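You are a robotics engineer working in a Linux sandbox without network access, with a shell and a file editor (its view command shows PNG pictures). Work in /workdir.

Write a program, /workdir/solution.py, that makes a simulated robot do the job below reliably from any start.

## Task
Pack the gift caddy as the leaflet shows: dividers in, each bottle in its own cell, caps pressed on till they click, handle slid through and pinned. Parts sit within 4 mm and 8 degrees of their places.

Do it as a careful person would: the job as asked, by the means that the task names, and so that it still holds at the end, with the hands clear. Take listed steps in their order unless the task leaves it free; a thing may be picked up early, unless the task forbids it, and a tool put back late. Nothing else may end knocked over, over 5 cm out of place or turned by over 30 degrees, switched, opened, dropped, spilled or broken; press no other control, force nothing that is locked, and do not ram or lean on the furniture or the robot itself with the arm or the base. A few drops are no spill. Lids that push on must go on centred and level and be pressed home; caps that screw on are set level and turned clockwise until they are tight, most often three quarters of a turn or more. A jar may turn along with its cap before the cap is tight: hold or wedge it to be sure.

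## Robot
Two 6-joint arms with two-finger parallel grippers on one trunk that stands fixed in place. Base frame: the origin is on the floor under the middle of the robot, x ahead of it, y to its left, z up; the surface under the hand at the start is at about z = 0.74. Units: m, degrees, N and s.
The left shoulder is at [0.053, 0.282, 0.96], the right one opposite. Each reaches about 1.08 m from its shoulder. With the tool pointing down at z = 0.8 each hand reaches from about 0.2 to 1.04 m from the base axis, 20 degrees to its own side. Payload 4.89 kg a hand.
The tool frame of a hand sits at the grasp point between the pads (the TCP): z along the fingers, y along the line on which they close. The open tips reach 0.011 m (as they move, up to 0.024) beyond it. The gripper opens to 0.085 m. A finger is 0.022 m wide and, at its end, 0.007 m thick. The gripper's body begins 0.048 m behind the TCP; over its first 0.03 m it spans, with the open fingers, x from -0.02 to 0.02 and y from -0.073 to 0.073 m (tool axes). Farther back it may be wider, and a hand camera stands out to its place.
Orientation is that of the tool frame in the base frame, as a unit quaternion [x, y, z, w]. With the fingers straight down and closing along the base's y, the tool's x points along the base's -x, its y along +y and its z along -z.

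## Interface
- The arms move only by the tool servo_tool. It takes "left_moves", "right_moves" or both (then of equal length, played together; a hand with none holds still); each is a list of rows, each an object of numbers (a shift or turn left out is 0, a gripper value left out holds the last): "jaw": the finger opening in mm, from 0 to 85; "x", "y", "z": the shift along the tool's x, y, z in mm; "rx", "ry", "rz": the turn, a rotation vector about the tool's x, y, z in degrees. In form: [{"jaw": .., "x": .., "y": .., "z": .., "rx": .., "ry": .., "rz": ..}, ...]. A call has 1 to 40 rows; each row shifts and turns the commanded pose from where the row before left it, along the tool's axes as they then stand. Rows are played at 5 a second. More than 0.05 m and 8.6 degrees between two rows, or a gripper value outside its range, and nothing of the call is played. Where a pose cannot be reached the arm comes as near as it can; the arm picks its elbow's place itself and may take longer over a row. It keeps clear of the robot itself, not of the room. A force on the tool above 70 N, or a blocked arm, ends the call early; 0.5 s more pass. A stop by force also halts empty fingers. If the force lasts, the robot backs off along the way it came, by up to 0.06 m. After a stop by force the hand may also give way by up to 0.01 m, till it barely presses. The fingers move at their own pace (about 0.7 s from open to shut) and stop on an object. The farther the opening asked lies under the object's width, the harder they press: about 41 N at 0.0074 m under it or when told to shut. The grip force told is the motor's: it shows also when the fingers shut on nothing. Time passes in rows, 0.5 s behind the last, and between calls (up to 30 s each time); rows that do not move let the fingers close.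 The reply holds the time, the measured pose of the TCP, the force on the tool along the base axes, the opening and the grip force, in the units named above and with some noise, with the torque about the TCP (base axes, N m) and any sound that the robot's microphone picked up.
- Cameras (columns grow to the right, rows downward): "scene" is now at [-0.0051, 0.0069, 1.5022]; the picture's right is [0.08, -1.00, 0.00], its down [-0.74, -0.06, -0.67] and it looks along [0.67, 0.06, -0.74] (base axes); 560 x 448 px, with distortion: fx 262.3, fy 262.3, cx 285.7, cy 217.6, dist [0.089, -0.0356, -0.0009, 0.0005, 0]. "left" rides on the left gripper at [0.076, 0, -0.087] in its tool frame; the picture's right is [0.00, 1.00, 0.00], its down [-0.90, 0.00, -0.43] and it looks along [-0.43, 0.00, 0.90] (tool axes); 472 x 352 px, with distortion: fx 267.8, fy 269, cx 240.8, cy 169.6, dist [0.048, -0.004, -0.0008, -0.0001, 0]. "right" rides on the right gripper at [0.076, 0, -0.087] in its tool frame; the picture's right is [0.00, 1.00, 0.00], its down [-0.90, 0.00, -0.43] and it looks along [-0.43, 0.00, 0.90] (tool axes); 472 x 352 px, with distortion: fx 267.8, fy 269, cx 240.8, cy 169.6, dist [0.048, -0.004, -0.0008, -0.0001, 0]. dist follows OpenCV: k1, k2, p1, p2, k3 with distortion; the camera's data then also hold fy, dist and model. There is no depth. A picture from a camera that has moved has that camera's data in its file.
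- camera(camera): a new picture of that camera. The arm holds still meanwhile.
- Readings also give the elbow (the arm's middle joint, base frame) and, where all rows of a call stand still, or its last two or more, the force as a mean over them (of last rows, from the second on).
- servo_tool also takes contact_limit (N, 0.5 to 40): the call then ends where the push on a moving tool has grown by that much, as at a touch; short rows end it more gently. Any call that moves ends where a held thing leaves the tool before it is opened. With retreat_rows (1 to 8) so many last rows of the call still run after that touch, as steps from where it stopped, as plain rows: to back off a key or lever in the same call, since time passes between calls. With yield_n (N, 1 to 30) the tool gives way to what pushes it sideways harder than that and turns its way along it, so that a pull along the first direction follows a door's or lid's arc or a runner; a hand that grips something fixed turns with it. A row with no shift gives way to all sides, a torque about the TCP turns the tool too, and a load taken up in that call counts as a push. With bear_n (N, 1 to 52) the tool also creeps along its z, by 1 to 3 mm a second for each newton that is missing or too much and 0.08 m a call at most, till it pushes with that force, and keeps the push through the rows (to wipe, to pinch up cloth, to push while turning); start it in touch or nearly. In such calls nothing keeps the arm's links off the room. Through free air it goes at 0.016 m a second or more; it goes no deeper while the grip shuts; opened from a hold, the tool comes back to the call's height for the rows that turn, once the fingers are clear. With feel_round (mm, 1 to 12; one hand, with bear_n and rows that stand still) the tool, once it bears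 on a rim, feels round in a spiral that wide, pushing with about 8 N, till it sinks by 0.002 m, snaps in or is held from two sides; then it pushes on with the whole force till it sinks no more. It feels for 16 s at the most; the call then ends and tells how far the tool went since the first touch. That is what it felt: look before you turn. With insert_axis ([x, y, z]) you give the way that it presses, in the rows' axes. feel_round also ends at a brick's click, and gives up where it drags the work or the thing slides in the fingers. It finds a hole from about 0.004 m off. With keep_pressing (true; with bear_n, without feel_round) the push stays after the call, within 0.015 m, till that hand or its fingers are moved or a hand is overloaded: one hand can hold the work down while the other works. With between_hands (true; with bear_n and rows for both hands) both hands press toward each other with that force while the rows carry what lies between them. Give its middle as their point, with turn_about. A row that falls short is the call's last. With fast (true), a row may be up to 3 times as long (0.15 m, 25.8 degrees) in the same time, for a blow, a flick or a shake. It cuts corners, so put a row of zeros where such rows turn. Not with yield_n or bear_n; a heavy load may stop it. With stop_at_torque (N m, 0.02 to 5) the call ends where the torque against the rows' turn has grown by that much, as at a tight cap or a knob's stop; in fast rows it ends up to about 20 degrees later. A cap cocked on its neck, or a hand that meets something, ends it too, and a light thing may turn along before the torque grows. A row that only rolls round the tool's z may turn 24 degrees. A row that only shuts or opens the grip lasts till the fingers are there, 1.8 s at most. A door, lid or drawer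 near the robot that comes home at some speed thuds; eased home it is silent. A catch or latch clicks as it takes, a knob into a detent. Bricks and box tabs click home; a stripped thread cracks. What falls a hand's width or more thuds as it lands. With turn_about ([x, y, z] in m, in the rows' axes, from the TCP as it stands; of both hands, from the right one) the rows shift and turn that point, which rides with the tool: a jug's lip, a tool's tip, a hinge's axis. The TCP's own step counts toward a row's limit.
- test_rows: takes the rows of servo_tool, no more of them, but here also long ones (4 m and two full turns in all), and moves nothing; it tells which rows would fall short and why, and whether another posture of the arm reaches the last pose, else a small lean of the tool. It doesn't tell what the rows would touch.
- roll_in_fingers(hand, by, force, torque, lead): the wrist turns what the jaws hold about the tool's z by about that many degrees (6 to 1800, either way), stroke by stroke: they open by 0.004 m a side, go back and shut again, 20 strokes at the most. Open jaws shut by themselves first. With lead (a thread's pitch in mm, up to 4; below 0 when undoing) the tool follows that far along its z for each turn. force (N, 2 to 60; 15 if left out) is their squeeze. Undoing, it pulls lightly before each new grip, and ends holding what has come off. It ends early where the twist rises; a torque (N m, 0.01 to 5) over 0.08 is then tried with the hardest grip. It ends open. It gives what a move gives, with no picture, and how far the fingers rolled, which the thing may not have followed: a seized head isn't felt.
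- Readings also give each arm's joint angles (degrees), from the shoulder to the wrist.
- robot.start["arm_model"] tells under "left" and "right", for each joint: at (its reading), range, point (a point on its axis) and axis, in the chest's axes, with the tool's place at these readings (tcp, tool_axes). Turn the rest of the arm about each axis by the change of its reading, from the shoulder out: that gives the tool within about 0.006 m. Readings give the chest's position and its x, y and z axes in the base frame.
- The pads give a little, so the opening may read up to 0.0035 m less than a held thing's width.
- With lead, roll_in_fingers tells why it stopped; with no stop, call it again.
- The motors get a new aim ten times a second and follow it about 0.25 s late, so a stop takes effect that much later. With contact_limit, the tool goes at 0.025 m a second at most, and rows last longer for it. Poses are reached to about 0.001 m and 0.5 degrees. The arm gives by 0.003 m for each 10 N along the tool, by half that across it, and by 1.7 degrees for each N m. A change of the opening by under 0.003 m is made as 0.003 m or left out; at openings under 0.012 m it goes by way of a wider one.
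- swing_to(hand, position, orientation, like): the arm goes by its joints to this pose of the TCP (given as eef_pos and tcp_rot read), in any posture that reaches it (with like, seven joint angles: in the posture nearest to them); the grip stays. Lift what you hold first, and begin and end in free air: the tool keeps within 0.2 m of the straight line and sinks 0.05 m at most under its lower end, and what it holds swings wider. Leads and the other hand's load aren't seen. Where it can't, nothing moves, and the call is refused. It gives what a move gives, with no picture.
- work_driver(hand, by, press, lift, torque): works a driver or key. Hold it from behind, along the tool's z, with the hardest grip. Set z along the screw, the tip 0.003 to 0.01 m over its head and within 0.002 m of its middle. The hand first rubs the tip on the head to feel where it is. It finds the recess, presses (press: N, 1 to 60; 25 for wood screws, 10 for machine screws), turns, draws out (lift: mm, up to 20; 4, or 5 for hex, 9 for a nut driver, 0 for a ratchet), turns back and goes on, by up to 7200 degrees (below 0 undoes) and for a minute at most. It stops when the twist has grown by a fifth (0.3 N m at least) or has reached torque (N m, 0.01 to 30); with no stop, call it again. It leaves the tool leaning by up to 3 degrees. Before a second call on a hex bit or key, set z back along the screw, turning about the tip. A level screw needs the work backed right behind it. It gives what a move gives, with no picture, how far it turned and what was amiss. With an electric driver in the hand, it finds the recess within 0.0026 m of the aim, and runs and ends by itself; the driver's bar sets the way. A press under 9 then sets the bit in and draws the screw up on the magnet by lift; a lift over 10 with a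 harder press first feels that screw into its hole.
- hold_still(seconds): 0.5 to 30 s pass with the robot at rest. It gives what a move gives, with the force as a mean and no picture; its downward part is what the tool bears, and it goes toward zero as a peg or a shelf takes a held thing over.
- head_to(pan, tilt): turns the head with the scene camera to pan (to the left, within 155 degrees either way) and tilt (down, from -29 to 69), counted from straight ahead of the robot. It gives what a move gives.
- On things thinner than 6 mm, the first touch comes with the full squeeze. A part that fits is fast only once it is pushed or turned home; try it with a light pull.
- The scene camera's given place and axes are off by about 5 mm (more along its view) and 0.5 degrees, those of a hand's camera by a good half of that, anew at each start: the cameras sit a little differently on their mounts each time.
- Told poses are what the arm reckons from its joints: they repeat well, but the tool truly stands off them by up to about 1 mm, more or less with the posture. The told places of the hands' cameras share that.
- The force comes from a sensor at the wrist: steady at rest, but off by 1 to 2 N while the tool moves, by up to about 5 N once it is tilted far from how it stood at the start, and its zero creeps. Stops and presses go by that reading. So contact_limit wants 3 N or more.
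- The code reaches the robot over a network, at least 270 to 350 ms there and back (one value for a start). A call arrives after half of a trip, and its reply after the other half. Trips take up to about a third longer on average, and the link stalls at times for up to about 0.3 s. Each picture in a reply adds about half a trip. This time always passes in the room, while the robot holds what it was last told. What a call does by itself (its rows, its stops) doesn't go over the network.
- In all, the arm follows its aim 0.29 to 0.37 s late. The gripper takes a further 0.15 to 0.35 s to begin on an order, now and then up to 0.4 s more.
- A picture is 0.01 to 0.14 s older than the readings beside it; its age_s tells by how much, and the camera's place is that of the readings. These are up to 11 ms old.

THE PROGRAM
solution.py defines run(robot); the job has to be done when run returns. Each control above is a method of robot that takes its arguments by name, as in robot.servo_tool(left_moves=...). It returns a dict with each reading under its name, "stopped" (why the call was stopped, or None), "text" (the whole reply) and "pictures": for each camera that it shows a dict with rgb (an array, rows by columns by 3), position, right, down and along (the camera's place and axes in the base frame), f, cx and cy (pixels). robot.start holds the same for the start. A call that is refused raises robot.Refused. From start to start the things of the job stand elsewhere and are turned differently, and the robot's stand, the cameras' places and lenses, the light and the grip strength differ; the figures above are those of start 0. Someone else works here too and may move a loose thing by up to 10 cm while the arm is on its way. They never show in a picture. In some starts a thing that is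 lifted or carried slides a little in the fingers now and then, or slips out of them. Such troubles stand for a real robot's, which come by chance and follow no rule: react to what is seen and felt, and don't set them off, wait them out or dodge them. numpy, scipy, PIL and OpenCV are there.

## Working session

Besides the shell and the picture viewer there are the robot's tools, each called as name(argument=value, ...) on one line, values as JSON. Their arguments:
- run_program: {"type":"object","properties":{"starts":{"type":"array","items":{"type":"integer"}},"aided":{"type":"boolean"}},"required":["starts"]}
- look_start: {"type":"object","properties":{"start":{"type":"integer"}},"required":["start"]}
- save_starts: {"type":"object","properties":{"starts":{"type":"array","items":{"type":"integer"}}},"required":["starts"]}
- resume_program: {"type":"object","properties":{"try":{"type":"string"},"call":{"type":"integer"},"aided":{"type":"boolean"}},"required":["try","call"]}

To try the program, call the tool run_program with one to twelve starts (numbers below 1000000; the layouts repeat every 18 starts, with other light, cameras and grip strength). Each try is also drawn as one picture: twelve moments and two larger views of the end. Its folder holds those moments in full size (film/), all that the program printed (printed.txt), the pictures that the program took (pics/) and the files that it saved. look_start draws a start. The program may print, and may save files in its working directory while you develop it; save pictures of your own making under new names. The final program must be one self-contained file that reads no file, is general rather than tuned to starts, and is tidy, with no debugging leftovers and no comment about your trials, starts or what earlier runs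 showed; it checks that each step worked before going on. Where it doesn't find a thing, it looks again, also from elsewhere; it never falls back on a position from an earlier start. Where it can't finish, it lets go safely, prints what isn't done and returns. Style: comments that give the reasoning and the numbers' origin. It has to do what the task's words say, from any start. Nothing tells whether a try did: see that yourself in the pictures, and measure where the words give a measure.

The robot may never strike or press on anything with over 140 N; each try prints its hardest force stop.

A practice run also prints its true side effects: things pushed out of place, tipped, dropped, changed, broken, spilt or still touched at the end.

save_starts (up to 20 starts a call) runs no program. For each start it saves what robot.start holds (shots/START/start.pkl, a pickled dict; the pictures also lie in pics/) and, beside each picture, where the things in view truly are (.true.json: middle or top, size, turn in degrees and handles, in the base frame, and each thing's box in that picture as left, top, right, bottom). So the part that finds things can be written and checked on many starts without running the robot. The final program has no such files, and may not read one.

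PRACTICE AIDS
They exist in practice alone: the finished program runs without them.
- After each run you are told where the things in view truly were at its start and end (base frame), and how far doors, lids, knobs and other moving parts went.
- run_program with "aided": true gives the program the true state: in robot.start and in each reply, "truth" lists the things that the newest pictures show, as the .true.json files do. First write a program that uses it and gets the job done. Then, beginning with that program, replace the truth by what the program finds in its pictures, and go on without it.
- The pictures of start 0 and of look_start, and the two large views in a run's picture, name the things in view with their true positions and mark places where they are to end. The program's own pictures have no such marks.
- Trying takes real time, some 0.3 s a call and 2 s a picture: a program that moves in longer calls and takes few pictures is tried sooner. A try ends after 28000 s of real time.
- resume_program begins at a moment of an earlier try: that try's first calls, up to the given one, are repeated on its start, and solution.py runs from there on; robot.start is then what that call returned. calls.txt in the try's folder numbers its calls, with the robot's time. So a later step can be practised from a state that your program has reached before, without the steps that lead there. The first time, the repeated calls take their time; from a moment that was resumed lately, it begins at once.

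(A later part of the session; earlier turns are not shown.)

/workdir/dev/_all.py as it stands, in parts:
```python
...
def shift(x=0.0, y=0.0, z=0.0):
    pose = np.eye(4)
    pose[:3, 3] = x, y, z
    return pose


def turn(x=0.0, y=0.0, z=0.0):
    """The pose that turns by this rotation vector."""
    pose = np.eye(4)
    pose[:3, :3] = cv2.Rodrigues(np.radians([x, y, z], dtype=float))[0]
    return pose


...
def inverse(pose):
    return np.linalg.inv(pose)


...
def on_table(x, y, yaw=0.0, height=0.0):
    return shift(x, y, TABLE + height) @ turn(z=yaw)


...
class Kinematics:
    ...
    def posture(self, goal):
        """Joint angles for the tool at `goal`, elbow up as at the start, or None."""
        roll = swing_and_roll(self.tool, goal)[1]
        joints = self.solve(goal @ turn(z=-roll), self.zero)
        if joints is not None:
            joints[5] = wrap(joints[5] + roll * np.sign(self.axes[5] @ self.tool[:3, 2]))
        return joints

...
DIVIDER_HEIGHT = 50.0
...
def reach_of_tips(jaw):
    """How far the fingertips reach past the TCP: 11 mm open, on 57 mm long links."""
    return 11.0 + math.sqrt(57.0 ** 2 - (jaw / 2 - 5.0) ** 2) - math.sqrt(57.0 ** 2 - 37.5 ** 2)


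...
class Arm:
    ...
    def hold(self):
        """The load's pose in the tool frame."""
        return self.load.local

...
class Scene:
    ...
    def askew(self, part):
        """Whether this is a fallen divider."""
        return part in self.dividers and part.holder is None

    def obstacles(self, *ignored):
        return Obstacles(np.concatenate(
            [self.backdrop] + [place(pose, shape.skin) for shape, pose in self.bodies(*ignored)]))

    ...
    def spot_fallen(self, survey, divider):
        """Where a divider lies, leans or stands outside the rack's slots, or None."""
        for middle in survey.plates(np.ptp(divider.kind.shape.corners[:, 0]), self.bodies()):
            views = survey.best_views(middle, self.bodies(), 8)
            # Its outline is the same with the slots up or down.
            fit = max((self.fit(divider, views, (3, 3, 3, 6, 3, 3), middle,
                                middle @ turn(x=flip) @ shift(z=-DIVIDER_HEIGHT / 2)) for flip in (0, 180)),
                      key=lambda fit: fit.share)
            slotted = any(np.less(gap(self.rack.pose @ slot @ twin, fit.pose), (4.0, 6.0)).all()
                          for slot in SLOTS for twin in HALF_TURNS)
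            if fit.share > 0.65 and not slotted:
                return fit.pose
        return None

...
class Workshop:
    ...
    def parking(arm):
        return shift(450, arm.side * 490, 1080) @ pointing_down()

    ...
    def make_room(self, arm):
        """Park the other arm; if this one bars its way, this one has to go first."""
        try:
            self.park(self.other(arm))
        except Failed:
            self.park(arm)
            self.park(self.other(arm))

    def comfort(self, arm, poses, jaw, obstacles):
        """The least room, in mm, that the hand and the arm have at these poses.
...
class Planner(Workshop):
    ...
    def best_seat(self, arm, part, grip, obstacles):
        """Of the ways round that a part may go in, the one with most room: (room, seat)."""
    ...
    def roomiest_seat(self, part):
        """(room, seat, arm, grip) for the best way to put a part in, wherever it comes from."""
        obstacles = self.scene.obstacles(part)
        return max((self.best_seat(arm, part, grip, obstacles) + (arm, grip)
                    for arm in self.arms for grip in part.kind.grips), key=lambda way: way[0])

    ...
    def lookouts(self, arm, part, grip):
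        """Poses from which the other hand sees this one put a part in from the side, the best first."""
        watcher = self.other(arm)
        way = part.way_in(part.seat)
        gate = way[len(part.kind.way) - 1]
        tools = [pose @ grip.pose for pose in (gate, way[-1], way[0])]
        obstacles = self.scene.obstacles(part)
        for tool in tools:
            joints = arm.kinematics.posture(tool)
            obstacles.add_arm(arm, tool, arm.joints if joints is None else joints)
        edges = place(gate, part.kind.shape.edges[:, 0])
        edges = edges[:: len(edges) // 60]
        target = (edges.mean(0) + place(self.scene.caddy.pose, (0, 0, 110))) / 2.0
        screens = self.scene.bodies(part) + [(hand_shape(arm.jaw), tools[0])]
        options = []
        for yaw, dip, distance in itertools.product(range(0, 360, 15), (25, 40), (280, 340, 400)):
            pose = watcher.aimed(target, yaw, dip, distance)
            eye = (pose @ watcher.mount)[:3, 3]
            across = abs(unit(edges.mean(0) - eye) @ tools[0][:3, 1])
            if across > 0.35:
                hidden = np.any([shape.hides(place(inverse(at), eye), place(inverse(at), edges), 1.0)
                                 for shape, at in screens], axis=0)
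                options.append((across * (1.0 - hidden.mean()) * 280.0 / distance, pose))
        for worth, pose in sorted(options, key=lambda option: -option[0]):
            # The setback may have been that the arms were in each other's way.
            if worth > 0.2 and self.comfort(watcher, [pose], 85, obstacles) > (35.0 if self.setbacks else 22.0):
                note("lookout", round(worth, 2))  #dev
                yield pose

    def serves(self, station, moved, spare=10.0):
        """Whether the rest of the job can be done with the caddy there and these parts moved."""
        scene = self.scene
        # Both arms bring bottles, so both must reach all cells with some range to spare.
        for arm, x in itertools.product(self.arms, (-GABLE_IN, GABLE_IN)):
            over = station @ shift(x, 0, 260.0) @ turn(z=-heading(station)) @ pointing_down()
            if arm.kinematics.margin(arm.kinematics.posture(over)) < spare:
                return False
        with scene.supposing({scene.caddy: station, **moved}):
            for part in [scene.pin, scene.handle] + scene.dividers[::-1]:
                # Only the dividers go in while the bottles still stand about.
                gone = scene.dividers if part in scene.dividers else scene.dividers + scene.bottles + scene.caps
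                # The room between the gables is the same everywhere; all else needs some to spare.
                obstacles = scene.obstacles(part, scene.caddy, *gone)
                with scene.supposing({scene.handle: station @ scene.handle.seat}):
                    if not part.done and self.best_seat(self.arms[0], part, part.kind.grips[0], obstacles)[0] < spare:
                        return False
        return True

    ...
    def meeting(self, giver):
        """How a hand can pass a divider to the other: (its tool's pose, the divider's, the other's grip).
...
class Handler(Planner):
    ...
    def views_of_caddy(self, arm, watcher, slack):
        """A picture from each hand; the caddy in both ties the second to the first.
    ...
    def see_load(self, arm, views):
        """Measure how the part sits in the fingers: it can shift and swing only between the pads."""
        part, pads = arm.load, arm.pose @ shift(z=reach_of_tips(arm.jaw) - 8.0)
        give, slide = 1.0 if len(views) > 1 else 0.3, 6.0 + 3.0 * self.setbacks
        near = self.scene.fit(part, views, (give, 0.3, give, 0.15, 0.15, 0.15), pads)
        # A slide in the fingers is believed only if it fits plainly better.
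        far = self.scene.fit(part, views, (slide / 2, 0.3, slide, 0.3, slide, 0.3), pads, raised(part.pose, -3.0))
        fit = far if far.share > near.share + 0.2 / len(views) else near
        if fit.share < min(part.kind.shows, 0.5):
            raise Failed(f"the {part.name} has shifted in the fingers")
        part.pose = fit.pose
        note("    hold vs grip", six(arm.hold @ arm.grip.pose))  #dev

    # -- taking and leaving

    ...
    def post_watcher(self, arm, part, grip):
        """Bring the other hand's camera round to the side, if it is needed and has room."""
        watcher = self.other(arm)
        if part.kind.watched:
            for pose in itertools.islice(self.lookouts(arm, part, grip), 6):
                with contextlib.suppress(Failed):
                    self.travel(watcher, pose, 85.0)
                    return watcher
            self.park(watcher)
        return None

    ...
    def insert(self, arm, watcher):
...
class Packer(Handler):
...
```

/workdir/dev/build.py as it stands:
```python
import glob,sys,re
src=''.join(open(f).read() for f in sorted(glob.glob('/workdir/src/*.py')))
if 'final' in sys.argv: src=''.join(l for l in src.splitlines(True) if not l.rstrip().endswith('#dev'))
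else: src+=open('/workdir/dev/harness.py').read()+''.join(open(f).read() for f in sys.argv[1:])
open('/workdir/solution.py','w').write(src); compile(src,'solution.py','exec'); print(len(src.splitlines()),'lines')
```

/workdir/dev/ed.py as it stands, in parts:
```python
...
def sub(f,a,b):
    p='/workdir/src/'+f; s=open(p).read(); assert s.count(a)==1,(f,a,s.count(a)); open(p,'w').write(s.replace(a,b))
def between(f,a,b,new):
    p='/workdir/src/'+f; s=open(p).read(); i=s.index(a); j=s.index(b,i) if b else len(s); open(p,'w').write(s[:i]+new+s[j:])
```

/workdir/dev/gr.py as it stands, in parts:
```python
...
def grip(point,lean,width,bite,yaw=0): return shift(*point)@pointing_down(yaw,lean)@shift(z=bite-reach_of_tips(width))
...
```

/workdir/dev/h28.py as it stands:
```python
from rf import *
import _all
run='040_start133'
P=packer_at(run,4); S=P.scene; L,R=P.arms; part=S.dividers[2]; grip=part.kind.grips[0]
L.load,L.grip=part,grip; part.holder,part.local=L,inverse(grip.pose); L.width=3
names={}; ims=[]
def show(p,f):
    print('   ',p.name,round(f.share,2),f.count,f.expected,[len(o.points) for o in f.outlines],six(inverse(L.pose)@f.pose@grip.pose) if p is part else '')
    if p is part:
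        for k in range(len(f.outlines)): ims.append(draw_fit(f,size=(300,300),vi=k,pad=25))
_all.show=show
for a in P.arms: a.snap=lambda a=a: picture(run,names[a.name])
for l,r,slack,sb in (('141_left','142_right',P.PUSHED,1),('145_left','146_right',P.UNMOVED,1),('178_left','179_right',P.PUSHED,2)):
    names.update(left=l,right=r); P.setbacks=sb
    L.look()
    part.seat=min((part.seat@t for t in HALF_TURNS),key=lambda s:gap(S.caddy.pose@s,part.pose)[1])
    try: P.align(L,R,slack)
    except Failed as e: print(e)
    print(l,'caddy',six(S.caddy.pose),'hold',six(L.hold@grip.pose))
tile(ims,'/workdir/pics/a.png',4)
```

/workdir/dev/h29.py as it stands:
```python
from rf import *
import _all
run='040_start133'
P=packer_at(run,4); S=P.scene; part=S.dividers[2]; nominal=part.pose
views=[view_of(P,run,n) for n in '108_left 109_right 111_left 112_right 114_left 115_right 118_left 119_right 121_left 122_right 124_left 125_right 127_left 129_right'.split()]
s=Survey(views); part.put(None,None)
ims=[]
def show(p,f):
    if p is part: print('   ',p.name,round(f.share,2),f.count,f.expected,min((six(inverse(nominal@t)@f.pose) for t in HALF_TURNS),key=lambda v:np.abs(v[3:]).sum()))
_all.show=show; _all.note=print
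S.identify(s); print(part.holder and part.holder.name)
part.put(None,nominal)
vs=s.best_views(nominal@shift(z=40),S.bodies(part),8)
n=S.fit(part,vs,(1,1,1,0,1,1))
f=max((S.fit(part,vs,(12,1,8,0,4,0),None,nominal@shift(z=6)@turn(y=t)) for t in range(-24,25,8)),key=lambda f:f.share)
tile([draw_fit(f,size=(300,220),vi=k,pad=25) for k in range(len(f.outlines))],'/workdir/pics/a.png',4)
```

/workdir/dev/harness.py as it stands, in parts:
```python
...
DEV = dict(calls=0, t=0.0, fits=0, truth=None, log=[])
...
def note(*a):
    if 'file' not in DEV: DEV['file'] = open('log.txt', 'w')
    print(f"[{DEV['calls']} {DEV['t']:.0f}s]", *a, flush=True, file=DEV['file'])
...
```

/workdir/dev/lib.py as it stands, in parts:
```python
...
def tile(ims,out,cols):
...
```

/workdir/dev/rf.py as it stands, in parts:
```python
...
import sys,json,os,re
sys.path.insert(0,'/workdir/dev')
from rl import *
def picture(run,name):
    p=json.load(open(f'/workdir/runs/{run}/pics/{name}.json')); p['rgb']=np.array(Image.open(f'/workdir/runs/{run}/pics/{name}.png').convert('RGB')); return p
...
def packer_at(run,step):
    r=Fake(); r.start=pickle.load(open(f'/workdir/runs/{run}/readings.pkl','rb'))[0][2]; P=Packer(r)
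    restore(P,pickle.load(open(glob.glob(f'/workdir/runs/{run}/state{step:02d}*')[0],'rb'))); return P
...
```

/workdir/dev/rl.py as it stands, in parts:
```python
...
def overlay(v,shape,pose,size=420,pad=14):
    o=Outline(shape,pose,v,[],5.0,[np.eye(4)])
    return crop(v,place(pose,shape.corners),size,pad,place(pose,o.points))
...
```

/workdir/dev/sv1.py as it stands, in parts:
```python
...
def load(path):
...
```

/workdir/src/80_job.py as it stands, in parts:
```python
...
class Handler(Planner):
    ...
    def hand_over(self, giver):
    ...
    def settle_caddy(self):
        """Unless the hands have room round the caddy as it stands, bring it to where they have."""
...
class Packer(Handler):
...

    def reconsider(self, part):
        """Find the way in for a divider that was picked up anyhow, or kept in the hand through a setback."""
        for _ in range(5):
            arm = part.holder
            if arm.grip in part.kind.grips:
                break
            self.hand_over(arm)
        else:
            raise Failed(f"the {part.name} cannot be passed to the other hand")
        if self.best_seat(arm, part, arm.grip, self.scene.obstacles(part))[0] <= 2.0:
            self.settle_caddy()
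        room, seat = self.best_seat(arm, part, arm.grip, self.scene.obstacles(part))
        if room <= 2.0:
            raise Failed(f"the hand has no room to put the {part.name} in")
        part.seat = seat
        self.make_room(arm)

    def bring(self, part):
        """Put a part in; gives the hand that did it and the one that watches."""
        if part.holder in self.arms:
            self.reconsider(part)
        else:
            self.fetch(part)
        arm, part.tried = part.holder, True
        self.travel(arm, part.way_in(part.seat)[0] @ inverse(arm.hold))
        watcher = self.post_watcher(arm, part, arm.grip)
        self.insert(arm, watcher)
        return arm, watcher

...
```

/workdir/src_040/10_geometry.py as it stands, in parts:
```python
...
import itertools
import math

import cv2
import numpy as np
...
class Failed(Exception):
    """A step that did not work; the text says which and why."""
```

```bash
cd /workdir/dev && cat > /tmp/e1.py <<'E'
import sys; sys.path.insert(0,'/workdir/dev')
from ed import *
sub('80_job.py','''        fit = far if far.share > near.share + 0.2 / len(views) else near
        if fit.share < min(''','''        fit = far if far.share > near.share + 0.2 / len(views) else near
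        if part in self.scene.dividers and len(views) > 1 and fit.share < 0.7:
            # Held near its end, a divider can swing much farther, and a fallen one may have been taken askew.
            swung = [self.scene.fit(part, views, (14, 0, 14, 0, 4, 0), pads,
                                    pads @ turn(y=swing) @ inverse(pads) @ part.pose) for swing in range(-42, 43, 6)]
            fit = max([fit] + swung, key=lambda option: option.share + 0.15 * (option is fit))
        if fit.share < min(''')
sub('60_scene.py','''            fit = max((self.fit(divider, views, (3, 3, 3, 6, 3, 3), middle,
                                middle @ turn(x=flip) @ shift(z=-DIVIDER_HEIGHT / 2)) for flip in (0, 180)),
                      key=lambda fit: fit.share)
''','''            rough = [self.fit(divider, views, (3, 3, 3, 6, 3, 3), middle,
                              middle @ turn(x=flip) @ shift(z=-DIVIDER_HEIGHT / 2)) for flip in (0, 180)]
            fit = max((self.fit(divider, views, (2, 2, 2, 4, 2, 2), middle, first.pose) for first in rough),
                      key=lambda fit: fit.share)
''')
between('75_planner.py','''                options.append((across''','''    def serves''','''                worth = across * (1.0 - hidden.mean()) * 280.0 / distance
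                room = self.comfort(watcher, [pose], 85, obstacles)
                if worth > 0.2 and room > 22.0:
                    # A setback may have been that the arms were in each other's way: room then counts too.
                    options.append((worth + 0.02 * self.setbacks * min(room, 35.0), pose))
        note("lookouts", len(options))  #dev
        return [pose for _, pose in sorted(options, key=lambda option: -option[0])]

''')
sub('80_job.py','itertools.islice(self.lookouts(arm, part, grip), 6)','self.lookouts(arm, part, grip)[:6]')
E
python3 /tmp/e1.py; sed -i 's/^    print(.   .,p.name.*$/    pass/' h28.py; python3 h28.py; sed -i '/^part.put(None,nominal)/,$d' h29.py; python3 h29.py
cat > h32.py <<'E'
from rf import *
import _all
run='040_start137'
P=packer_at(run,1); S=P.scene; L,R=P.arms; part=S.dividers[0]; grip=part.kind.grips[0]
L.load,L.grip=part,grip; part.holder,part.local=L,inverse(grip.pose); L.width=3
ims=[]; names={}
for a in P.arms: a.snap=lambda a=a: picture(run,names[a.name])
_all.show=lambda p,f:print(round(f.share,2),end=' ')
for l,r,c in (('054_left','055_right',(533,-304,-90)),('239_left','240_right',(532,-313,-132)),('269_left','270_right',(532,-313,-132))):
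    names.update(left=l,right=r); S.caddy.pose=on_table(*c); part.local=inverse(grip.pose)
    vs=P.views_of_caddy(L,R,P.PUSHED); t=time.time(); P.see_load(L,vs); print(l,six(L.hold@grip.pose),time.time()-t)
    ims.append(overlay(vs[1],*part.body,300,25))
tile(ims,'/workdir/pics/a.png',3)
E
python3 h32.py
```

```text
the hand has no room to put the short divider in
141_left caddy [699.78 -57.78 738.88   0.15   0.09 -15.19] hold [  5.03   0.   -12.66   0.   -11.5   -0.  ]
the hand has no room to put the short divider in
145_left caddy [699.56 -58.1  739.76   0.14   0.06 -15.16] hold [  5.58  -0.13 -13.37   0.03 -11.5   -0.01]
the hand has no room to put the short divider in
178_left caddy [699.58 -57.98 738.95   0.13   0.13 -15.24] hold [  6.66  -0.11  -7.57  -0.02 -15.84  -0.04]
  plate 0.08 -0.32 323 [587.11 369.67 787.76]
    short divider 0.64 717 1125 [12.61  6.84 13.31  4.42 -8.41  2.49]
    short divider 0.6 726 1212 [  -5.39   -2.7    63.16    3.6  -172.08    6.75]
    short divider 0.78 846 1086 [ 15.81   1.23  10.27  -4.24 -11.4    0.52]
    short divider 0.71 825 1168 [  -5.83   -4.87   59.11    0.71 -168.41   -6.51]
  spot pin 0.94 0.84 922 [901.67 453.37]
  spot pin 0.8 0.37 442 [902.25 416.69]
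  spot pin 0.73 0.5 514 [920.87 436.22]
  spot pin 0.66 0.25 28 [ 853.87 -361.24]
None
0.96 0.95 0.68 0.86 054_left [-1.79 -0.06 -0.68 -0.09  3.93  0.04] 0.22182655334472656
0.95 0.89 0.42 0.47 0.47 0.44 0.44 0.4 0.3 0.27 0.42 0.44 0.42 0.49 0.71 0.91 0.91 0.79 0.48 239_left [-9.62 -0.    6.25  0.   26.6   0.  ] 1.5304534435272217
0.95 0.94 0.39 0.48 0.4 0.47 0.44 0.42 0.32 0.44 0.38 0.45 0.45 0.54 0.54 0.92 0.93 0.8 0.51 269_left [-9.2  -0.    6.09  0.   26.61  0.  ] 1.5027744770050049
```

View /workdir/pics/a.png

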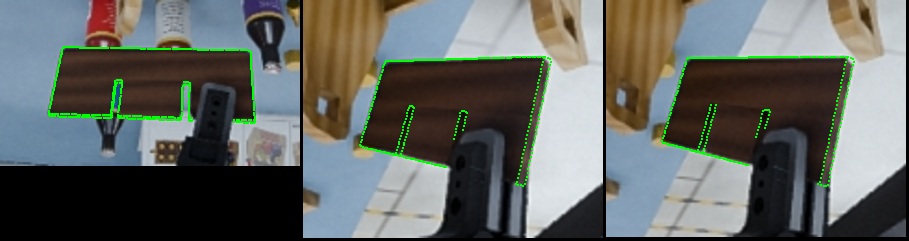

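```bash
cd /workdir/dev && sed -n 1,50p ../src/10_geometry.py && cat > /tmp/e2.py <<'E'
import sys; sys.path.insert(0,'/workdir/dev')
from ed import *
between('80_job.py','''    def reconsider(self''','''    def bring(''','''    def reconsider(self, part):
        """Find the way in for a divider that was picked up anyhow, or kept in the hand through a setback.

        If it sits so that the hand has no room between the gables, the other hand takes it afresh.
        """
        for _ in range(6):
            arm = part.holder
            held = types.SimpleNamespace(width=arm.grip.width, pose=inverse(arm.hold))
            room, seat = self.best_seat(arm, part, held, self.scene.obstacles(part))
            if arm.grip in part.kind.grips and room > 0.5:
                part.seat = seat
                self.make_room(arm)
                return
            if self.roomiest_seat(part)[0] > 2.0:
                self.hand_over(arm)
            else:
                self.settle_caddy()
        raise Failed(f"neither hand has room to put the {part.name} in")

''')
sub('10_geometry.py','import math\n','import math\nimport types\n')
E
python3 /tmp/e2.py
cat > h34.py <<'E'
from rf import *
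import types
for run,step,c,k in (('040_start133',4,(700,-59,-15),2),('040_start137',1,(533,-304,-90),0)):
    P=packer_at(run,step); S=P.scene; L,R=P.arms; part=S.dividers[k]; grip=part.kind.grips[0]; S.caddy.pose=on_table(*c)
    for a in P.arms: a.pose=P.parking(a); a.joints=a.kinematics.posture(a.pose); a.width=85
    L.load,L.grip=part,grip; part.holder=L; L.width=3; pads=shift(z=reach_of_tips(3)-8)
    for dz in (0,5,-10):
      out=[]
      for sw in (-30,-16,-12,-8,-4,0,4,8,12,16,27,40):
        part.local=shift(z=dz)@pads@turn(y=sw)@inverse(pads)@inverse(grip.pose)
        held=types.SimpleNamespace(width=4,pose=inverse(L.hold)); room=P.best_seat(L,part,held,S.obstacles(part))[0]
        m=''
        if room<=0.5:
            try: m='P' if P.meeting(L)[2] is grip else 'e'
            except Failed: m='X'
        out.append(f'{sw}:{room:.1f}{m}')
      print(part.name,dz,' '.join(out))
E
python3 h34.py
```

```text
"""Pack the gift caddy: dividers, bottles, caps, handle and pin, in the leaflet's order.

There is no depth camera, so both hand cameras picture the table from many sides.  What is
not bare table is carved out of these views, and models of the parts are laid onto their edges.
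The same models tell which hand, grip and way have room.  If the hands have none round the
caddy, it is first carried to where they have.

Each part is looked at again before it is taken, in the fingers before it goes in, and in its
place afterwards; whatever may touch moves under a limit on the force.  After a setback the
hands are cleared, the table is surveyed anew and the step is tried again.
"""

import contextlib
import dataclasses
import functools
import itertools
import math

import cv2
import numpy as np
from scipy import ndimage
from scipy.linalg import block_diag
from scipy.optimize import differential_evolution, linear_sum_assignment
from scipy.spatial import ConvexHull
from scipy.spatial.distance import cdist
from scipy.spatial.transform import Rotation

# ---------------------------------------------------------------------------
# Frames.  Lengths are in mm and angles in degrees throughout; a pose is a
# 4 x 4 matrix.
# ---------------------------------------------------------------------------

TABLE = 740.0  # height of the table top, from the robot's data sheet


def shift(x=0.0, y=0.0, z=0.0):
    pose = np.eye(4)
    pose[:3, 3] = x, y, z
    return pose


def turn(x=0.0, y=0.0, z=0.0):
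    """The pose that turns by this rotation vector."""
    pose = np.eye(4)
    pose[:3, :3] = cv2.Rodrigues(np.radians([x, y, z], dtype=float))[0]
    return pose


def nudge(six):
    """The pose of a shift (first three numbers) and a turn (last three)."""
short divider 0 -30:-90.0P -16:0.1P -12:1.5 -8:2.8 -4:4.0 0:4.2 4:3.0 8:1.1 12:-2.2P 16:-1.2e 27:-6.1e 40:-15.7e
short divider 5 -30:-90.0P -16:0.1P -12:1.5 -8:2.8 -4:4.0 0:5.2 4:4.5 8:2.0 12:-1.0P 16:-2.2P 27:-4.3e 40:-13.9e
short divider -10 -30:-90.0e -16:-0.4e -12:0.8 -8:1.8 -4:0.4e 0:-0.4e 4:-1.6P 8:-3.0P 12:-3.4P 16:-5.8e 27:-10.0e 40:-17.6e
long divider 0 -30:-35.1e -16:-4.4e -12:-0.9e -8:4.7 -4:8.3 0:7.4 4:6.3 8:2.4 12:-1.7e 16:-5.8e 27:-17.9e 40:-18.2e
long divider 5 -30:-35.1e -16:-8.0e -12:-2.8e -8:3.5 -4:11.9 0:10.1 4:7.2 8:3.1 12:-1.0e 16:-5.3e 27:-18.7e 40:-17.9e
long divider -10 -30:-35.1e -16:-0.3e -12:2.8 -8:0.8 -4:-0.7e 0:1.5 4:4.0 8:-1.4e 12:-7.0e 16:-8.8e 27:-15.7e 40:-18.7e
```

```bash
cd /workdir && python3 - <<'E'
import pickle
tab={}
for s,(k,a) in {80:(0,16),81:(1,14),82:(2,-20),83:(0,-14)}.items():
    r=pickle.load(open(f'runs/030_start{s}/readings.pkl','rb'))[0][2]; tab[tuple(r['right_eef_pos'][:2])]=(k,a)
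open('dev/x_askew.py','w').write(f'''
_steps = Packer.steps
Packer.steps = lambda self: _steps(self)[:5] + [self.clear_hands]
_close = Packer.close_on
def close_on(self, arm, part, grip):
    for at, (k, a) in {tab}.items():
        if math.dist(at, self.robot.start['right_eef_pos'][:2]) < 0.0006 and part is self.scene.dividers[k] and not DEV.get('done'):
            DEV['done'] = True; print('ASKEW', part.name, a)
            pads = part.pose @ grip.pose @ shift(z=reach_of_tips(4) - 8.0)
            part.pose = pads @ turn(y=-a) @ inverse(pads) @ part.pose
    _close(self, arm, part, grip)
Packer.close_on = close_on
''')
E
python3 dev/build.py dev/x_askew.py
```

```text
2442 lines
```

run_program(starts=[133,137,80,81,82,83])

```text
start 133: the program ran to its end; ended at 239 s after 99 calls; force stops 0; side effects: none; picture: runs/042_start133/film.png
truly, at the start (base frame, m): gift caddy middle [0.881, -0.169, 0.825], turned -11.0 degrees; long divider middle [0.657, 0.335, 0.771], turned -109.0 degrees; short divider middle [0.624, 0.347, 0.771], turned -109.0 degrees; short divider middle [0.591, 0.358, 0.771], turned -109.0 degrees; purple soy miniature middle [0.896, 0.053, 0.802], turned 22.0 degrees; red chilli oil miniature middle [0.825, -0.328, 0.802], turned 110.0 degrees; yellow sesame oil miniature middle [0.605, 0.106, 0.802], turned 171.0 degrees; blue vinegar miniature middle [0.555, -0.16, 0.802], turned 119.0 degrees; green pepper oil miniature middle [0.89, -0.058, 0.802], turned -150.0 degrees; white rice wine miniature middle [0.732, -0.225, 0.802], turned -63.0 degrees; caddy handle middle [0.788, 0.438, 0.748], turned -108.0 degrees; handle pin middle [0.903, 0.452, 0.749], turned 1.0 degrees; gift cap middle [0.603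, 0.004, 0.75], turned 158.0 degrees; gift cap middle [0.763, 0.021, 0.75], turned 88.0 degrees; gift cap middle [0.62, 0.177, 0.75], turned -178.0 degrees; gift cap middle [0.716, 0.037, 0.75], turned 129.0 degrees
truly, at the end (base frame, m): gift caddy middle [0.7, -0.059, 0.825], turned -15.0 degrees; long divider middle [0.7, -0.059, 0.773], turned 165.0 degrees; short divider middle [0.678, -0.053, 0.773], turned 75.0 degrees; short divider middle [0.722, -0.065, 0.773], turned -105.0 degrees; purple soy miniature middle [0.896, 0.053, 0.802], turned 22.0 degrees; red chilli oil miniature middle [0.825, -0.328, 0.802], turned 110.0 degrees; yellow sesame oil miniature middle [0.605, 0.106, 0.802], turned 171.0 degrees; blue vinegar miniature middle [0.555, -0.16, 0.802], turned 119.0 degrees; green pepper oil miniature middle [0.89, -0.058, 0.802], turned -150.0 degrees; white rice wine miniature middle [0.732, -0.225, 0.802], turned -63.0 degrees; caddy handle middle [0.788, 0.438, 0.748], turned -108.0 degrees; handle pin middle [0.903, 0.452, 0.749], turned 1.0 degrees; gift cap middle [0.603, 0.004, 0.75], turned 158.0 degrees; gift cap middle [0.763, 0.021, 0.75], turned 88.0 degrees; gift cap middle [0.62, 0.177, 0.75], turned -178.0 degrees; gift cap middle [0.716, 0.037, 0.75], turned 129.0 degrees
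Not packed: blue bottle, green bottle, white bottle, purple bottle, red bottle, yellow bottle, cap, cap, cap, cap, cap, cap, handle, pin.

start 137: the program ran to its end; ended at 293 s after 125 calls; force stops 0; side effects: none; picture: runs/042_start137/film.png
truly, at the start (base frame, m): gift caddy middle [0.83, 0.193, 0.825], turned -91.0 degrees; long divider middle [0.668, 0.309, 0.771], turned -124.0 degrees; short divider middle [0.639, 0.328, 0.771], turned -124.0 degrees; short divider middle [0.61, 0.348, 0.771], turned -124.0 degrees; purple soy miniature middle [0.641, -0.064, 0.802], turned 164.0 degrees; red chilli oil miniature middle [0.722, -0.219, 0.802], turned 135.0 degrees; yellow sesame oil miniature middle [0.71, 0.169, 0.802], turned 22.0 degrees; blue vinegar miniature middle [0.911, -0.174, 0.802], turned -172.0 degrees; green pepper oil miniature middle [0.638, 0.113, 0.802], turned 170.0 degrees; white rice wine miniature middle [0.712, -0.142, 0.802], turned 174.0 degrees; caddy handle middle [0.852, 0.471, 0.748], turned 84.0 degrees; handle pin middle [0.697, 0.012, 0.749], turned -58.0 degrees; gift cap middle [0.534, -0.074, 0.75], turned 3.0 degrees; gift cap middle [0.505, 0.087, 0.75], turned -68.0 degrees; gift cap middle [0.828, -0.211, 0.75], turned -51.0 degrees; gift cap middle [0.636, -0.208, 0.75], turned 52.0 degrees
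truly, at the end (base frame, m): gift caddy middle [0.551, -0.21, 0.825], turned -91.0 degrees; long divider middle [0.551, -0.21, 0.773], turned 89.0 degrees; short divider middle [0.552, -0.187, 0.773], turned -1.0 degrees; short divider middle [0.551, -0.233, 0.773], turned -1.0 degrees; purple soy miniature middle [0.641, -0.064, 0.802], turned 164.0 degrees; red chilli oil miniature middle [0.722, -0.219, 0.802], turned 135.0 degrees; yellow sesame oil miniature middle [0.71, 0.169, 0.802], turned 22.0 degrees; blue vinegar miniature middle [0.911, -0.174, 0.802], turned -172.0 degrees; green pepper oil miniature middle [0.638, 0.113, 0.802], turned 170.0 degrees; white rice wine miniature middle [0.712, -0.142, 0.802], turned 174.0 degrees; caddy handle middle [0.852, 0.471, 0.748], turned 84.0 degrees; handle pin middle [0.697, 0.012, 0.749], turned -58.0 degrees; gift cap middle [0.534, -0.074, 0.75], turned 3.0 degrees; gift cap middle [0.505, 0.087, 0.75], turned -68.0 degrees; gift cap middle [0.828, -0.211, 0.75], turned -51.0 degrees; gift cap middle [0.636, -0.208, 0.75], turned 52.0 degrees
Setback: the caddy is not where it was.
Not packed: blue bottle, green bottle, white bottle, purple bottle, red bottle, yellow bottle, cap, cap, cap, cap, cap, cap, handle, pin.

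start 80: the program ran to its end; ended at 366 s after 164 calls; force stops 0; side effects: none; picture: runs/042_start80/film.png
truly, at the start (base frame, m): gift caddy middle [0.606, 0.238, 0.825], turned -99.0 degrees; long divider middle [0.595, 0.45, 0.771], turned -113.0 degrees; short divider middle [0.563, 0.464, 0.771], turned -113.0 degrees; short divider middle [0.53, 0.477, 0.771], turned -113.0 degrees; purple soy miniature middle [0.712, -0.046, 0.802], turned -3.0 degrees; red chilli oil miniature middle [0.697, -0.175, 0.802], turned -115.0 degrees; yellow sesame oil miniature middle [0.787, -0.28, 0.802], turned 118.0 degrees; blue vinegar miniature middle [0.612, -0.013, 0.802], turned 43.0 degrees; green pepper oil miniature middle [0.802, 0.061, 0.802], turned 138.0 degrees; white rice wine miniature middle [0.787, 0.198, 0.802], turned -14.0 degrees; caddy handle middle [0.766, 0.425, 0.748], turned 117.0 degrees; handle pin middle [0.477, 0.169, 0.749], turned -66.0 degrees; gift cap middle [0.555, -0.251, 0.75], turned -118.0 degrees; gift cap middle [0.545, 0.079, 0.75], turned -77.0 degrees; gift cap middle [0.46, 0.061, 0.75], turned 138.0 degrees; gift cap middle [0.761, -0.181, 0.75], turned 39.0 degrees
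truly, at the end (base frame, m): gift caddy middle [0.627, 0.151, 0.825], turned -31.0 degrees; long divider middle [0.626, 0.151, 0.773], turned 149.0 degrees; short divider middle [0.607, 0.163, 0.773], turned 59.0 degrees; short divider middle [0.647, 0.139, 0.773], turned 59.0 degrees; purple soy miniature middle [0.712, -0.046, 0.802], turned -3.0 degrees; red chilli oil miniature middle [0.697, -0.175, 0.802], turned -115.0 degrees; yellow sesame oil miniature middle [0.787, -0.28, 0.802], turned 118.0 degrees; blue vinegar miniature middle [0.612, -0.013, 0.802], turned 43.0 degrees; green pepper oil miniature middle [0.802, 0.061, 0.802], turned 138.0 degrees; white rice wine miniature middle [0.787, 0.198, 0.802], turned -14.0 degrees; caddy handle middle [0.766, 0.425, 0.748], turned 117.0 degrees; handle pin middle [0.477, 0.169, 0.749], turned -66.0 degrees; gift cap middle [0.555, -0.251, 0.75], turned -118.0 degrees; gift cap middle [0.545, 0.079, 0.75], turned -77.0 degrees; gift cap middle [0.46, 0.061, 0.75], turned 138.0 degrees; gift cap middle [0.598, 0.051, 0.75], turned 135.0 degrees
ASKEW long divider 16
Setback: the hand has no room to put the long divider in.
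Not packed: blue bottle, green bottle, white bottle, purple bottle, red bottle, yellow bottle, cap, cap, cap, cap, cap, cap, handle, pin.

start 81: the program ran to its end; ended at 305 s after 137 calls; force stops 0; side effects: none; picture: runs/042_start81/film.png
truly, at the start (base frame, m): gift caddy middle [0.807, 0.12, 0.825], turned 76.0 degrees; long divider middle [0.593, 0.459, 0.771], turned -98.0 degrees; short divider middle [0.558, 0.464, 0.771], turned -98.0 degrees; short divider middle [0.523, 0.469, 0.771], turned -98.0 degrees; purple soy miniature middle [0.724, 0.298, 0.802], turned -3.0 degrees; red chilli oil miniature middle [0.768, -0.118, 0.802], turned 170.0 degrees; yellow sesame oil miniature middle [0.539, 0.022, 0.802], turned -159.0 degrees; blue vinegar miniature middle [0.948, -0.058, 0.802], turned 66.0 degrees; green pepper oil miniature middle [0.61, 0.184, 0.802], turned 75.0 degrees; white rice wine miniature middle [0.655, -0.205, 0.802], turned -136.0 degrees; caddy handle middle [0.786, 0.432, 0.748], turned 85.0 degrees; handle pin middle [0.681, 0.4, 0.749], turned 108.0 degrees; gift cap middle [0.573, -0.179, 0.75], turned 112.0 degrees; gift cap middle [0.692, -0.069, 0.75], turned -24.0 degrees; gift cap middle [0.596, 0.3, 0.75], turned 57.0 degrees; gift cap middle [0.543, 0.279, 0.75], turned -81.0 degrees
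truly, at the end (base frame, m): gift caddy middle [0.715, 0.031, 0.825], turned -15.0 degrees; long divider middle [0.715, 0.031, 0.773], turned 165.0 degrees; short divider middle [0.693, 0.036, 0.773], turned -105.0 degrees; short divider middle [0.738, 0.025, 0.773], turned 75.0 degrees; purple soy miniature middle [0.724, 0.298, 0.802], turned -3.0 degrees; red chilli oil miniature middle [0.768, -0.118, 0.802], turned 170.0 degrees; yellow sesame oil miniature middle [0.539, 0.022, 0.802], turned -159.0 degrees; blue vinegar miniature middle [0.948, -0.058, 0.802], turned 66.0 degrees; green pepper oil miniature middle [0.61, 0.184, 0.802], turned 75.0 degrees; white rice wine miniature middle [0.655, -0.205, 0.802], turned -136.0 degrees; caddy handle middle [0.786, 0.432, 0.748], turned 85.0 degrees; handle pin middle [0.681, 0.4, 0.749], turned 108.0 degrees; gift cap middle [0.573, -0.179, 0.75], turned 112.0 degrees; gift cap middle [0.692, -0.069, 0.75], turned -24.0 degrees; gift cap middle [0.596, 0.3, 0.75], turned 57.0 degrees; gift cap middle [0.543, 0.279, 0.75], turned -81.0 degrees
ASKEW short divider 14
Setback: the hand has no room to put the short divider in.
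Not packed: blue bottle, green bottle, white bottle, purple bottle, red bottle, yellow bottle, cap, cap, cap, cap, cap, cap, handle, pin.

start 82: the program ran to its end; ended at 460 s after 215 calls; force stops 0; side effects: none; picture: runs/042_start82/film.png
truly, at the start (base frame, m): gift caddy middle [0.763, 0.053, 0.825], turned -100.0 degrees; long divider middle [0.699, 0.347, 0.771], turned -83.0 degrees; short divider middle [0.664, 0.343, 0.771], turned -83.0 degrees; short divider middle [0.629, 0.339, 0.771], turned -83.0 degrees; purple soy miniature middle [0.957, 0.071, 0.802], turned -34.0 degrees; red chilli oil miniature middle [0.721, -0.083, 0.802], turned 2.0 degrees; yellow sesame oil miniature middle [0.657, -0.194, 0.802], turned 174.0 degrees; blue vinegar miniature middle [0.571, -0.345, 0.802], turned -109.0 degrees; green pepper oil miniature middle [0.779, -0.198, 0.802], turned -176.0 degrees; white rice wine miniature middle [0.616, -0.027, 0.802], turned -157.0 degrees; caddy handle middle [0.896, 0.239, 0.748], turned -153.0 degrees; handle pin middle [0.554, 0.365, 0.749], turned -32.0 degrees; gift cap middle [0.795, -0.115, 0.75], turned 31.0 degrees; gift cap middle [0.937, -0.171, 0.75], turned 7.0 degrees; gift cap middle [0.574, -0.134, 0.75], turned 5.0 degrees; gift cap middle [0.598, 0.092, 0.75], turned 60.0 degrees
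truly, at the end (base frame, m): gift caddy middle [0.701, 0.061, 0.825], turned -90.0 degrees; long divider middle [0.701, 0.061, 0.773], turned -90.0 degrees; short divider middle [0.701, 0.037, 0.773], turned 180.0 degrees; short divider middle [0.701, 0.084, 0.773], turned 0.0 degrees; purple soy miniature middle [0.957, 0.071, 0.802], turned -34.0 degrees; red chilli oil miniature middle [0.721, -0.083, 0.802], turned 2.0 degrees; yellow sesame oil miniature middle [0.657, -0.194, 0.802], turned 174.0 degrees; blue vinegar miniature middle [0.571, -0.345, 0.802], turned -109.0 degrees; green pepper oil miniature middle [0.779, -0.198, 0.802], turned -176.0 degrees; white rice wine miniature middle [0.58, -0.046, 0.802], turned 158.0 degrees; caddy handle middle [0.896, 0.239, 0.748], turned -153.0 degrees; handle pin middle [0.554, 0.365, 0.749], turned -32.0 degrees; gift cap middle [0.795, -0.115, 0.75], turned 31.0 degrees; gift cap middle [0.937, -0.171, 0.75], turned 7.0 degrees; gift cap middle [0.574, -0.134, 0.75], turned 5.0 degrees; gift cap middle [0.598, 0.092, 0.75], turned 60.0 degrees
Setback: the caddy is not where it was.
ASKEW short divider -20
Setback: the hand has no room to put the short divider in.
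Not packed: blue bottle, green bottle, white bottle, purple bottle, red bottle, yellow bottle, cap, cap, cap, cap, cap, cap, handle, pin.

start 83: the program ran to its end; ended at 358 s after 156 calls; force stops 0; side effects: none; picture: runs/042_start83/film.png
truly, at the start (base frame, m): gift caddy middle [0.83, 0.193, 0.825], turned -91.0 degrees; long divider middle [0.668, 0.309, 0.771], turned -124.0 degrees; short divider middle [0.639, 0.328, 0.771], turned -124.0 degrees; short divider middle [0.61, 0.348, 0.771], turned -124.0 degrees; purple soy miniature middle [0.641, -0.064, 0.802], turned 164.0 degrees; red chilli oil miniature middle [0.722, -0.219, 0.802], turned 135.0 degrees; yellow sesame oil miniature middle [0.71, 0.169, 0.802], turned 22.0 degrees; blue vinegar miniature middle [0.911, -0.174, 0.802], turned -172.0 degrees; green pepper oil miniature middle [0.638, 0.113, 0.802], turned 170.0 degrees; white rice wine miniature middle [0.712, -0.142, 0.802], turned 174.0 degrees; caddy handle middle [0.852, 0.471, 0.748], turned 84.0 degrees; handle pin middle [0.697, 0.012, 0.749], turned -58.0 degrees; gift cap middle [0.534, -0.074, 0.75], turned 3.0 degrees; gift cap middle [0.505, 0.087, 0.75], turned -68.0 degrees; gift cap middle [0.828, -0.211, 0.75], turned -51.0 degrees; gift cap middle [0.636, -0.208, 0.75], turned 52.0 degrees
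truly, at the end (base frame, m): gift caddy middle [0.553, -0.211, 0.825], turned -90.0 degrees; long divider middle [0.553, -0.211, 0.773], turned 89.0 degrees; short divider middle [0.553, -0.188, 0.773], turned -1.0 degrees; short divider middle [0.553, -0.235, 0.773], turned -1.0 degrees; purple soy miniature middle [0.641, -0.064, 0.802], turned 164.0 degrees; red chilli oil miniature middle [0.722, -0.219, 0.802], turned 135.0 degrees; yellow sesame oil miniature middle [0.71, 0.169, 0.802], turned 22.0 degrees; blue vinegar miniature middle [0.911, -0.174, 0.802], turned -172.0 degrees; green pepper oil miniature middle [0.638, 0.113, 0.802], turned 170.0 degrees; white rice wine miniature middle [0.712, -0.142, 0.802], turned 174.0 degrees; caddy handle middle [0.852, 0.471, 0.748], turned 84.0 degrees; handle pin middle [0.697, 0.012, 0.749], turned -58.0 degrees; gift cap middle [0.534, -0.074, 0.75], turned 3.0 degrees; gift cap middle [0.505, 0.087, 0.75], turned -68.0 degrees; gift cap middle [0.828, -0.211, 0.75], turned -51.0 degrees; gift cap middle [0.636, -0.208, 0.75], turned 52.0 degrees
ASKEW long divider -14
Setback: the hand has no room to put the long divider in.
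Not packed: blue bottle, green bottle, white bottle, purple bottle, red bottle, yellow bottle, cap, cap, cap, cap, cap, cap, handle, pin.
```

```bash
cd /workdir; grep -h "lookouts" runs/042*/log.txt | awk '{printf "%s ",$4}'; echo; grep -h "hold vs grip" runs/042_start13[37]/log.txt | cut -c1-90; python3 dev/resume.py 040_start133 4 call=83 lost=4 dev/x_stop.py
```

```text
31 5 41 8 33 14 25 25 10 1 29 2 23 0 8 30 12 32 7 7 31 14 
[30 72s]     hold vs grip [ 0.3  0.1  0.7  0.7 -0.1 -0. ]
[45 104s]     hold vs grip [-0.3 -0.  -1.5  0.  -0.1  0. ]
[49 114s]     hold vs grip [-0.4  0.  -0.8  0.  -0.2  0. ]
[65 154s]     hold vs grip [ 1.2  0.   3.2  0.  -3.   0. ]
[69 160s]     hold vs grip [ 1.5  0.   2.9  0.  -3.   0. ]
[87 207s]     hold vs grip [ 0.4 -0.  -0.1  0.   0.1 -0. ]
[91 213s]     hold vs grip [ 0.8 -0.  -0.7  0.   0.1 -0. ]
[58 123s]     hold vs grip [ 0.2 -0.1  0.1 -0.5 -0.1 -0.1]
[72 153s]     hold vs grip [ 1.  -0.   0.1 -0.1  0.   0. ]
[76 163s]     hold vs grip [ 0.4  0.1 -0.3 -0.1  0.1 -0. ]
[92 204s]     hold vs grip [-0.8 -0.   1.3 -0.  -0.1 -0. ]
[96 210s]     hold vs grip [ 0.9 -0.   1.8  0.1 -2.7  0.1]
[113 260s]     hold vs grip [-0.2 -0.   0.4  0.  -0.2  0.1]
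[117 266s]     hold vs grip [ 0.5 -0.1  0.5 -0.  -0.2  0.1]
2444 lines
resume 040_start133 call 83
```

resume_program(try="040_start133", call=83)

```text
start 133: the program ran to its end; ended at 1149 s after 406 calls; force stops 0; side effects: caddy cross1 is still touched; picture: runs/043_start133/film.png
truly, at the start (base frame, m): gift caddy middle [0.881, -0.169, 0.825], turned -11.0 degrees; long divider middle [0.657, 0.335, 0.771], turned -109.0 degrees; short divider middle [0.624, 0.347, 0.771], turned -109.0 degrees; short divider middle [0.591, 0.358, 0.771], turned -109.0 degrees; purple soy miniature middle [0.896, 0.053, 0.802], turned 22.0 degrees; red chilli oil miniature middle [0.825, -0.328, 0.802], turned 110.0 degrees; yellow sesame oil miniature middle [0.605, 0.106, 0.802], turned 171.0 degrees; blue vinegar miniature middle [0.555, -0.16, 0.802], turned 119.0 degrees; green pepper oil miniature middle [0.89, -0.058, 0.802], turned -150.0 degrees; white rice wine miniature middle [0.732, -0.225, 0.802], turned -63.0 degrees; caddy handle middle [0.788, 0.438, 0.748], turned -108.0 degrees; handle pin middle [0.903, 0.452, 0.749], turned 1.0 degrees; gift cap middle [0.603, 0.004, 0.75], turned 158.0 degrees; gift cap middle [0.763, 0.021, 0.75], turned 88.0 degrees; gift cap middle [0.62, 0.177, 0.75], turned -178.0 degrees; gift cap middle [0.716, 0.037, 0.75], turned 129.0 degrees
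truly, at the end (base frame, m): gift caddy middle [0.679, -0.084, 0.825], turned -24.0 degrees; long divider middle [0.679, -0.084, 0.773], turned 156.0 degrees; short divider middle [0.658, -0.075, 0.773], turned 66.0 degrees; short divider middle [0.699, -0.092, 0.953], turned 66.0 degrees; purple soy miniature middle [0.896, 0.053, 0.802], turned 22.0 degrees; red chilli oil miniature middle [0.825, -0.328, 0.802], turned 110.0 degrees; yellow sesame oil miniature middle [0.605, 0.106, 0.802], turned 171.0 degrees; blue vinegar miniature middle [0.555, -0.16, 0.802], turned 119.0 degrees; green pepper oil miniature middle [0.89, -0.058, 0.802], turned -150.0 degrees; white rice wine miniature middle [0.732, -0.225, 0.802], turned -63.0 degrees; caddy handle middle [0.788, 0.438, 0.748], turned -108.0 degrees; handle pin middle [0.903, 0.452, 0.749], turned 1.0 degrees; gift cap middle [0.603, 0.004, 0.75], turned 158.0 degrees; gift cap middle [0.763, 0.021, 0.75], turned 88.0 degrees; gift cap middle [0.62, 0.177, 0.75], turned -178.0 degrees; gift cap middle [0.716, 0.037, 0.75], turned 129.0 degrees
Setback: the short divider is not to be seen.
Setback: the short divider does not go in.
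Setback: the short divider does not go in.
Setback: the short divider does not go in.
Setback: the short divider does not go in.
Setback: the short divider does not go in.
EXC Failed('a step failed 6 times') call 488
```

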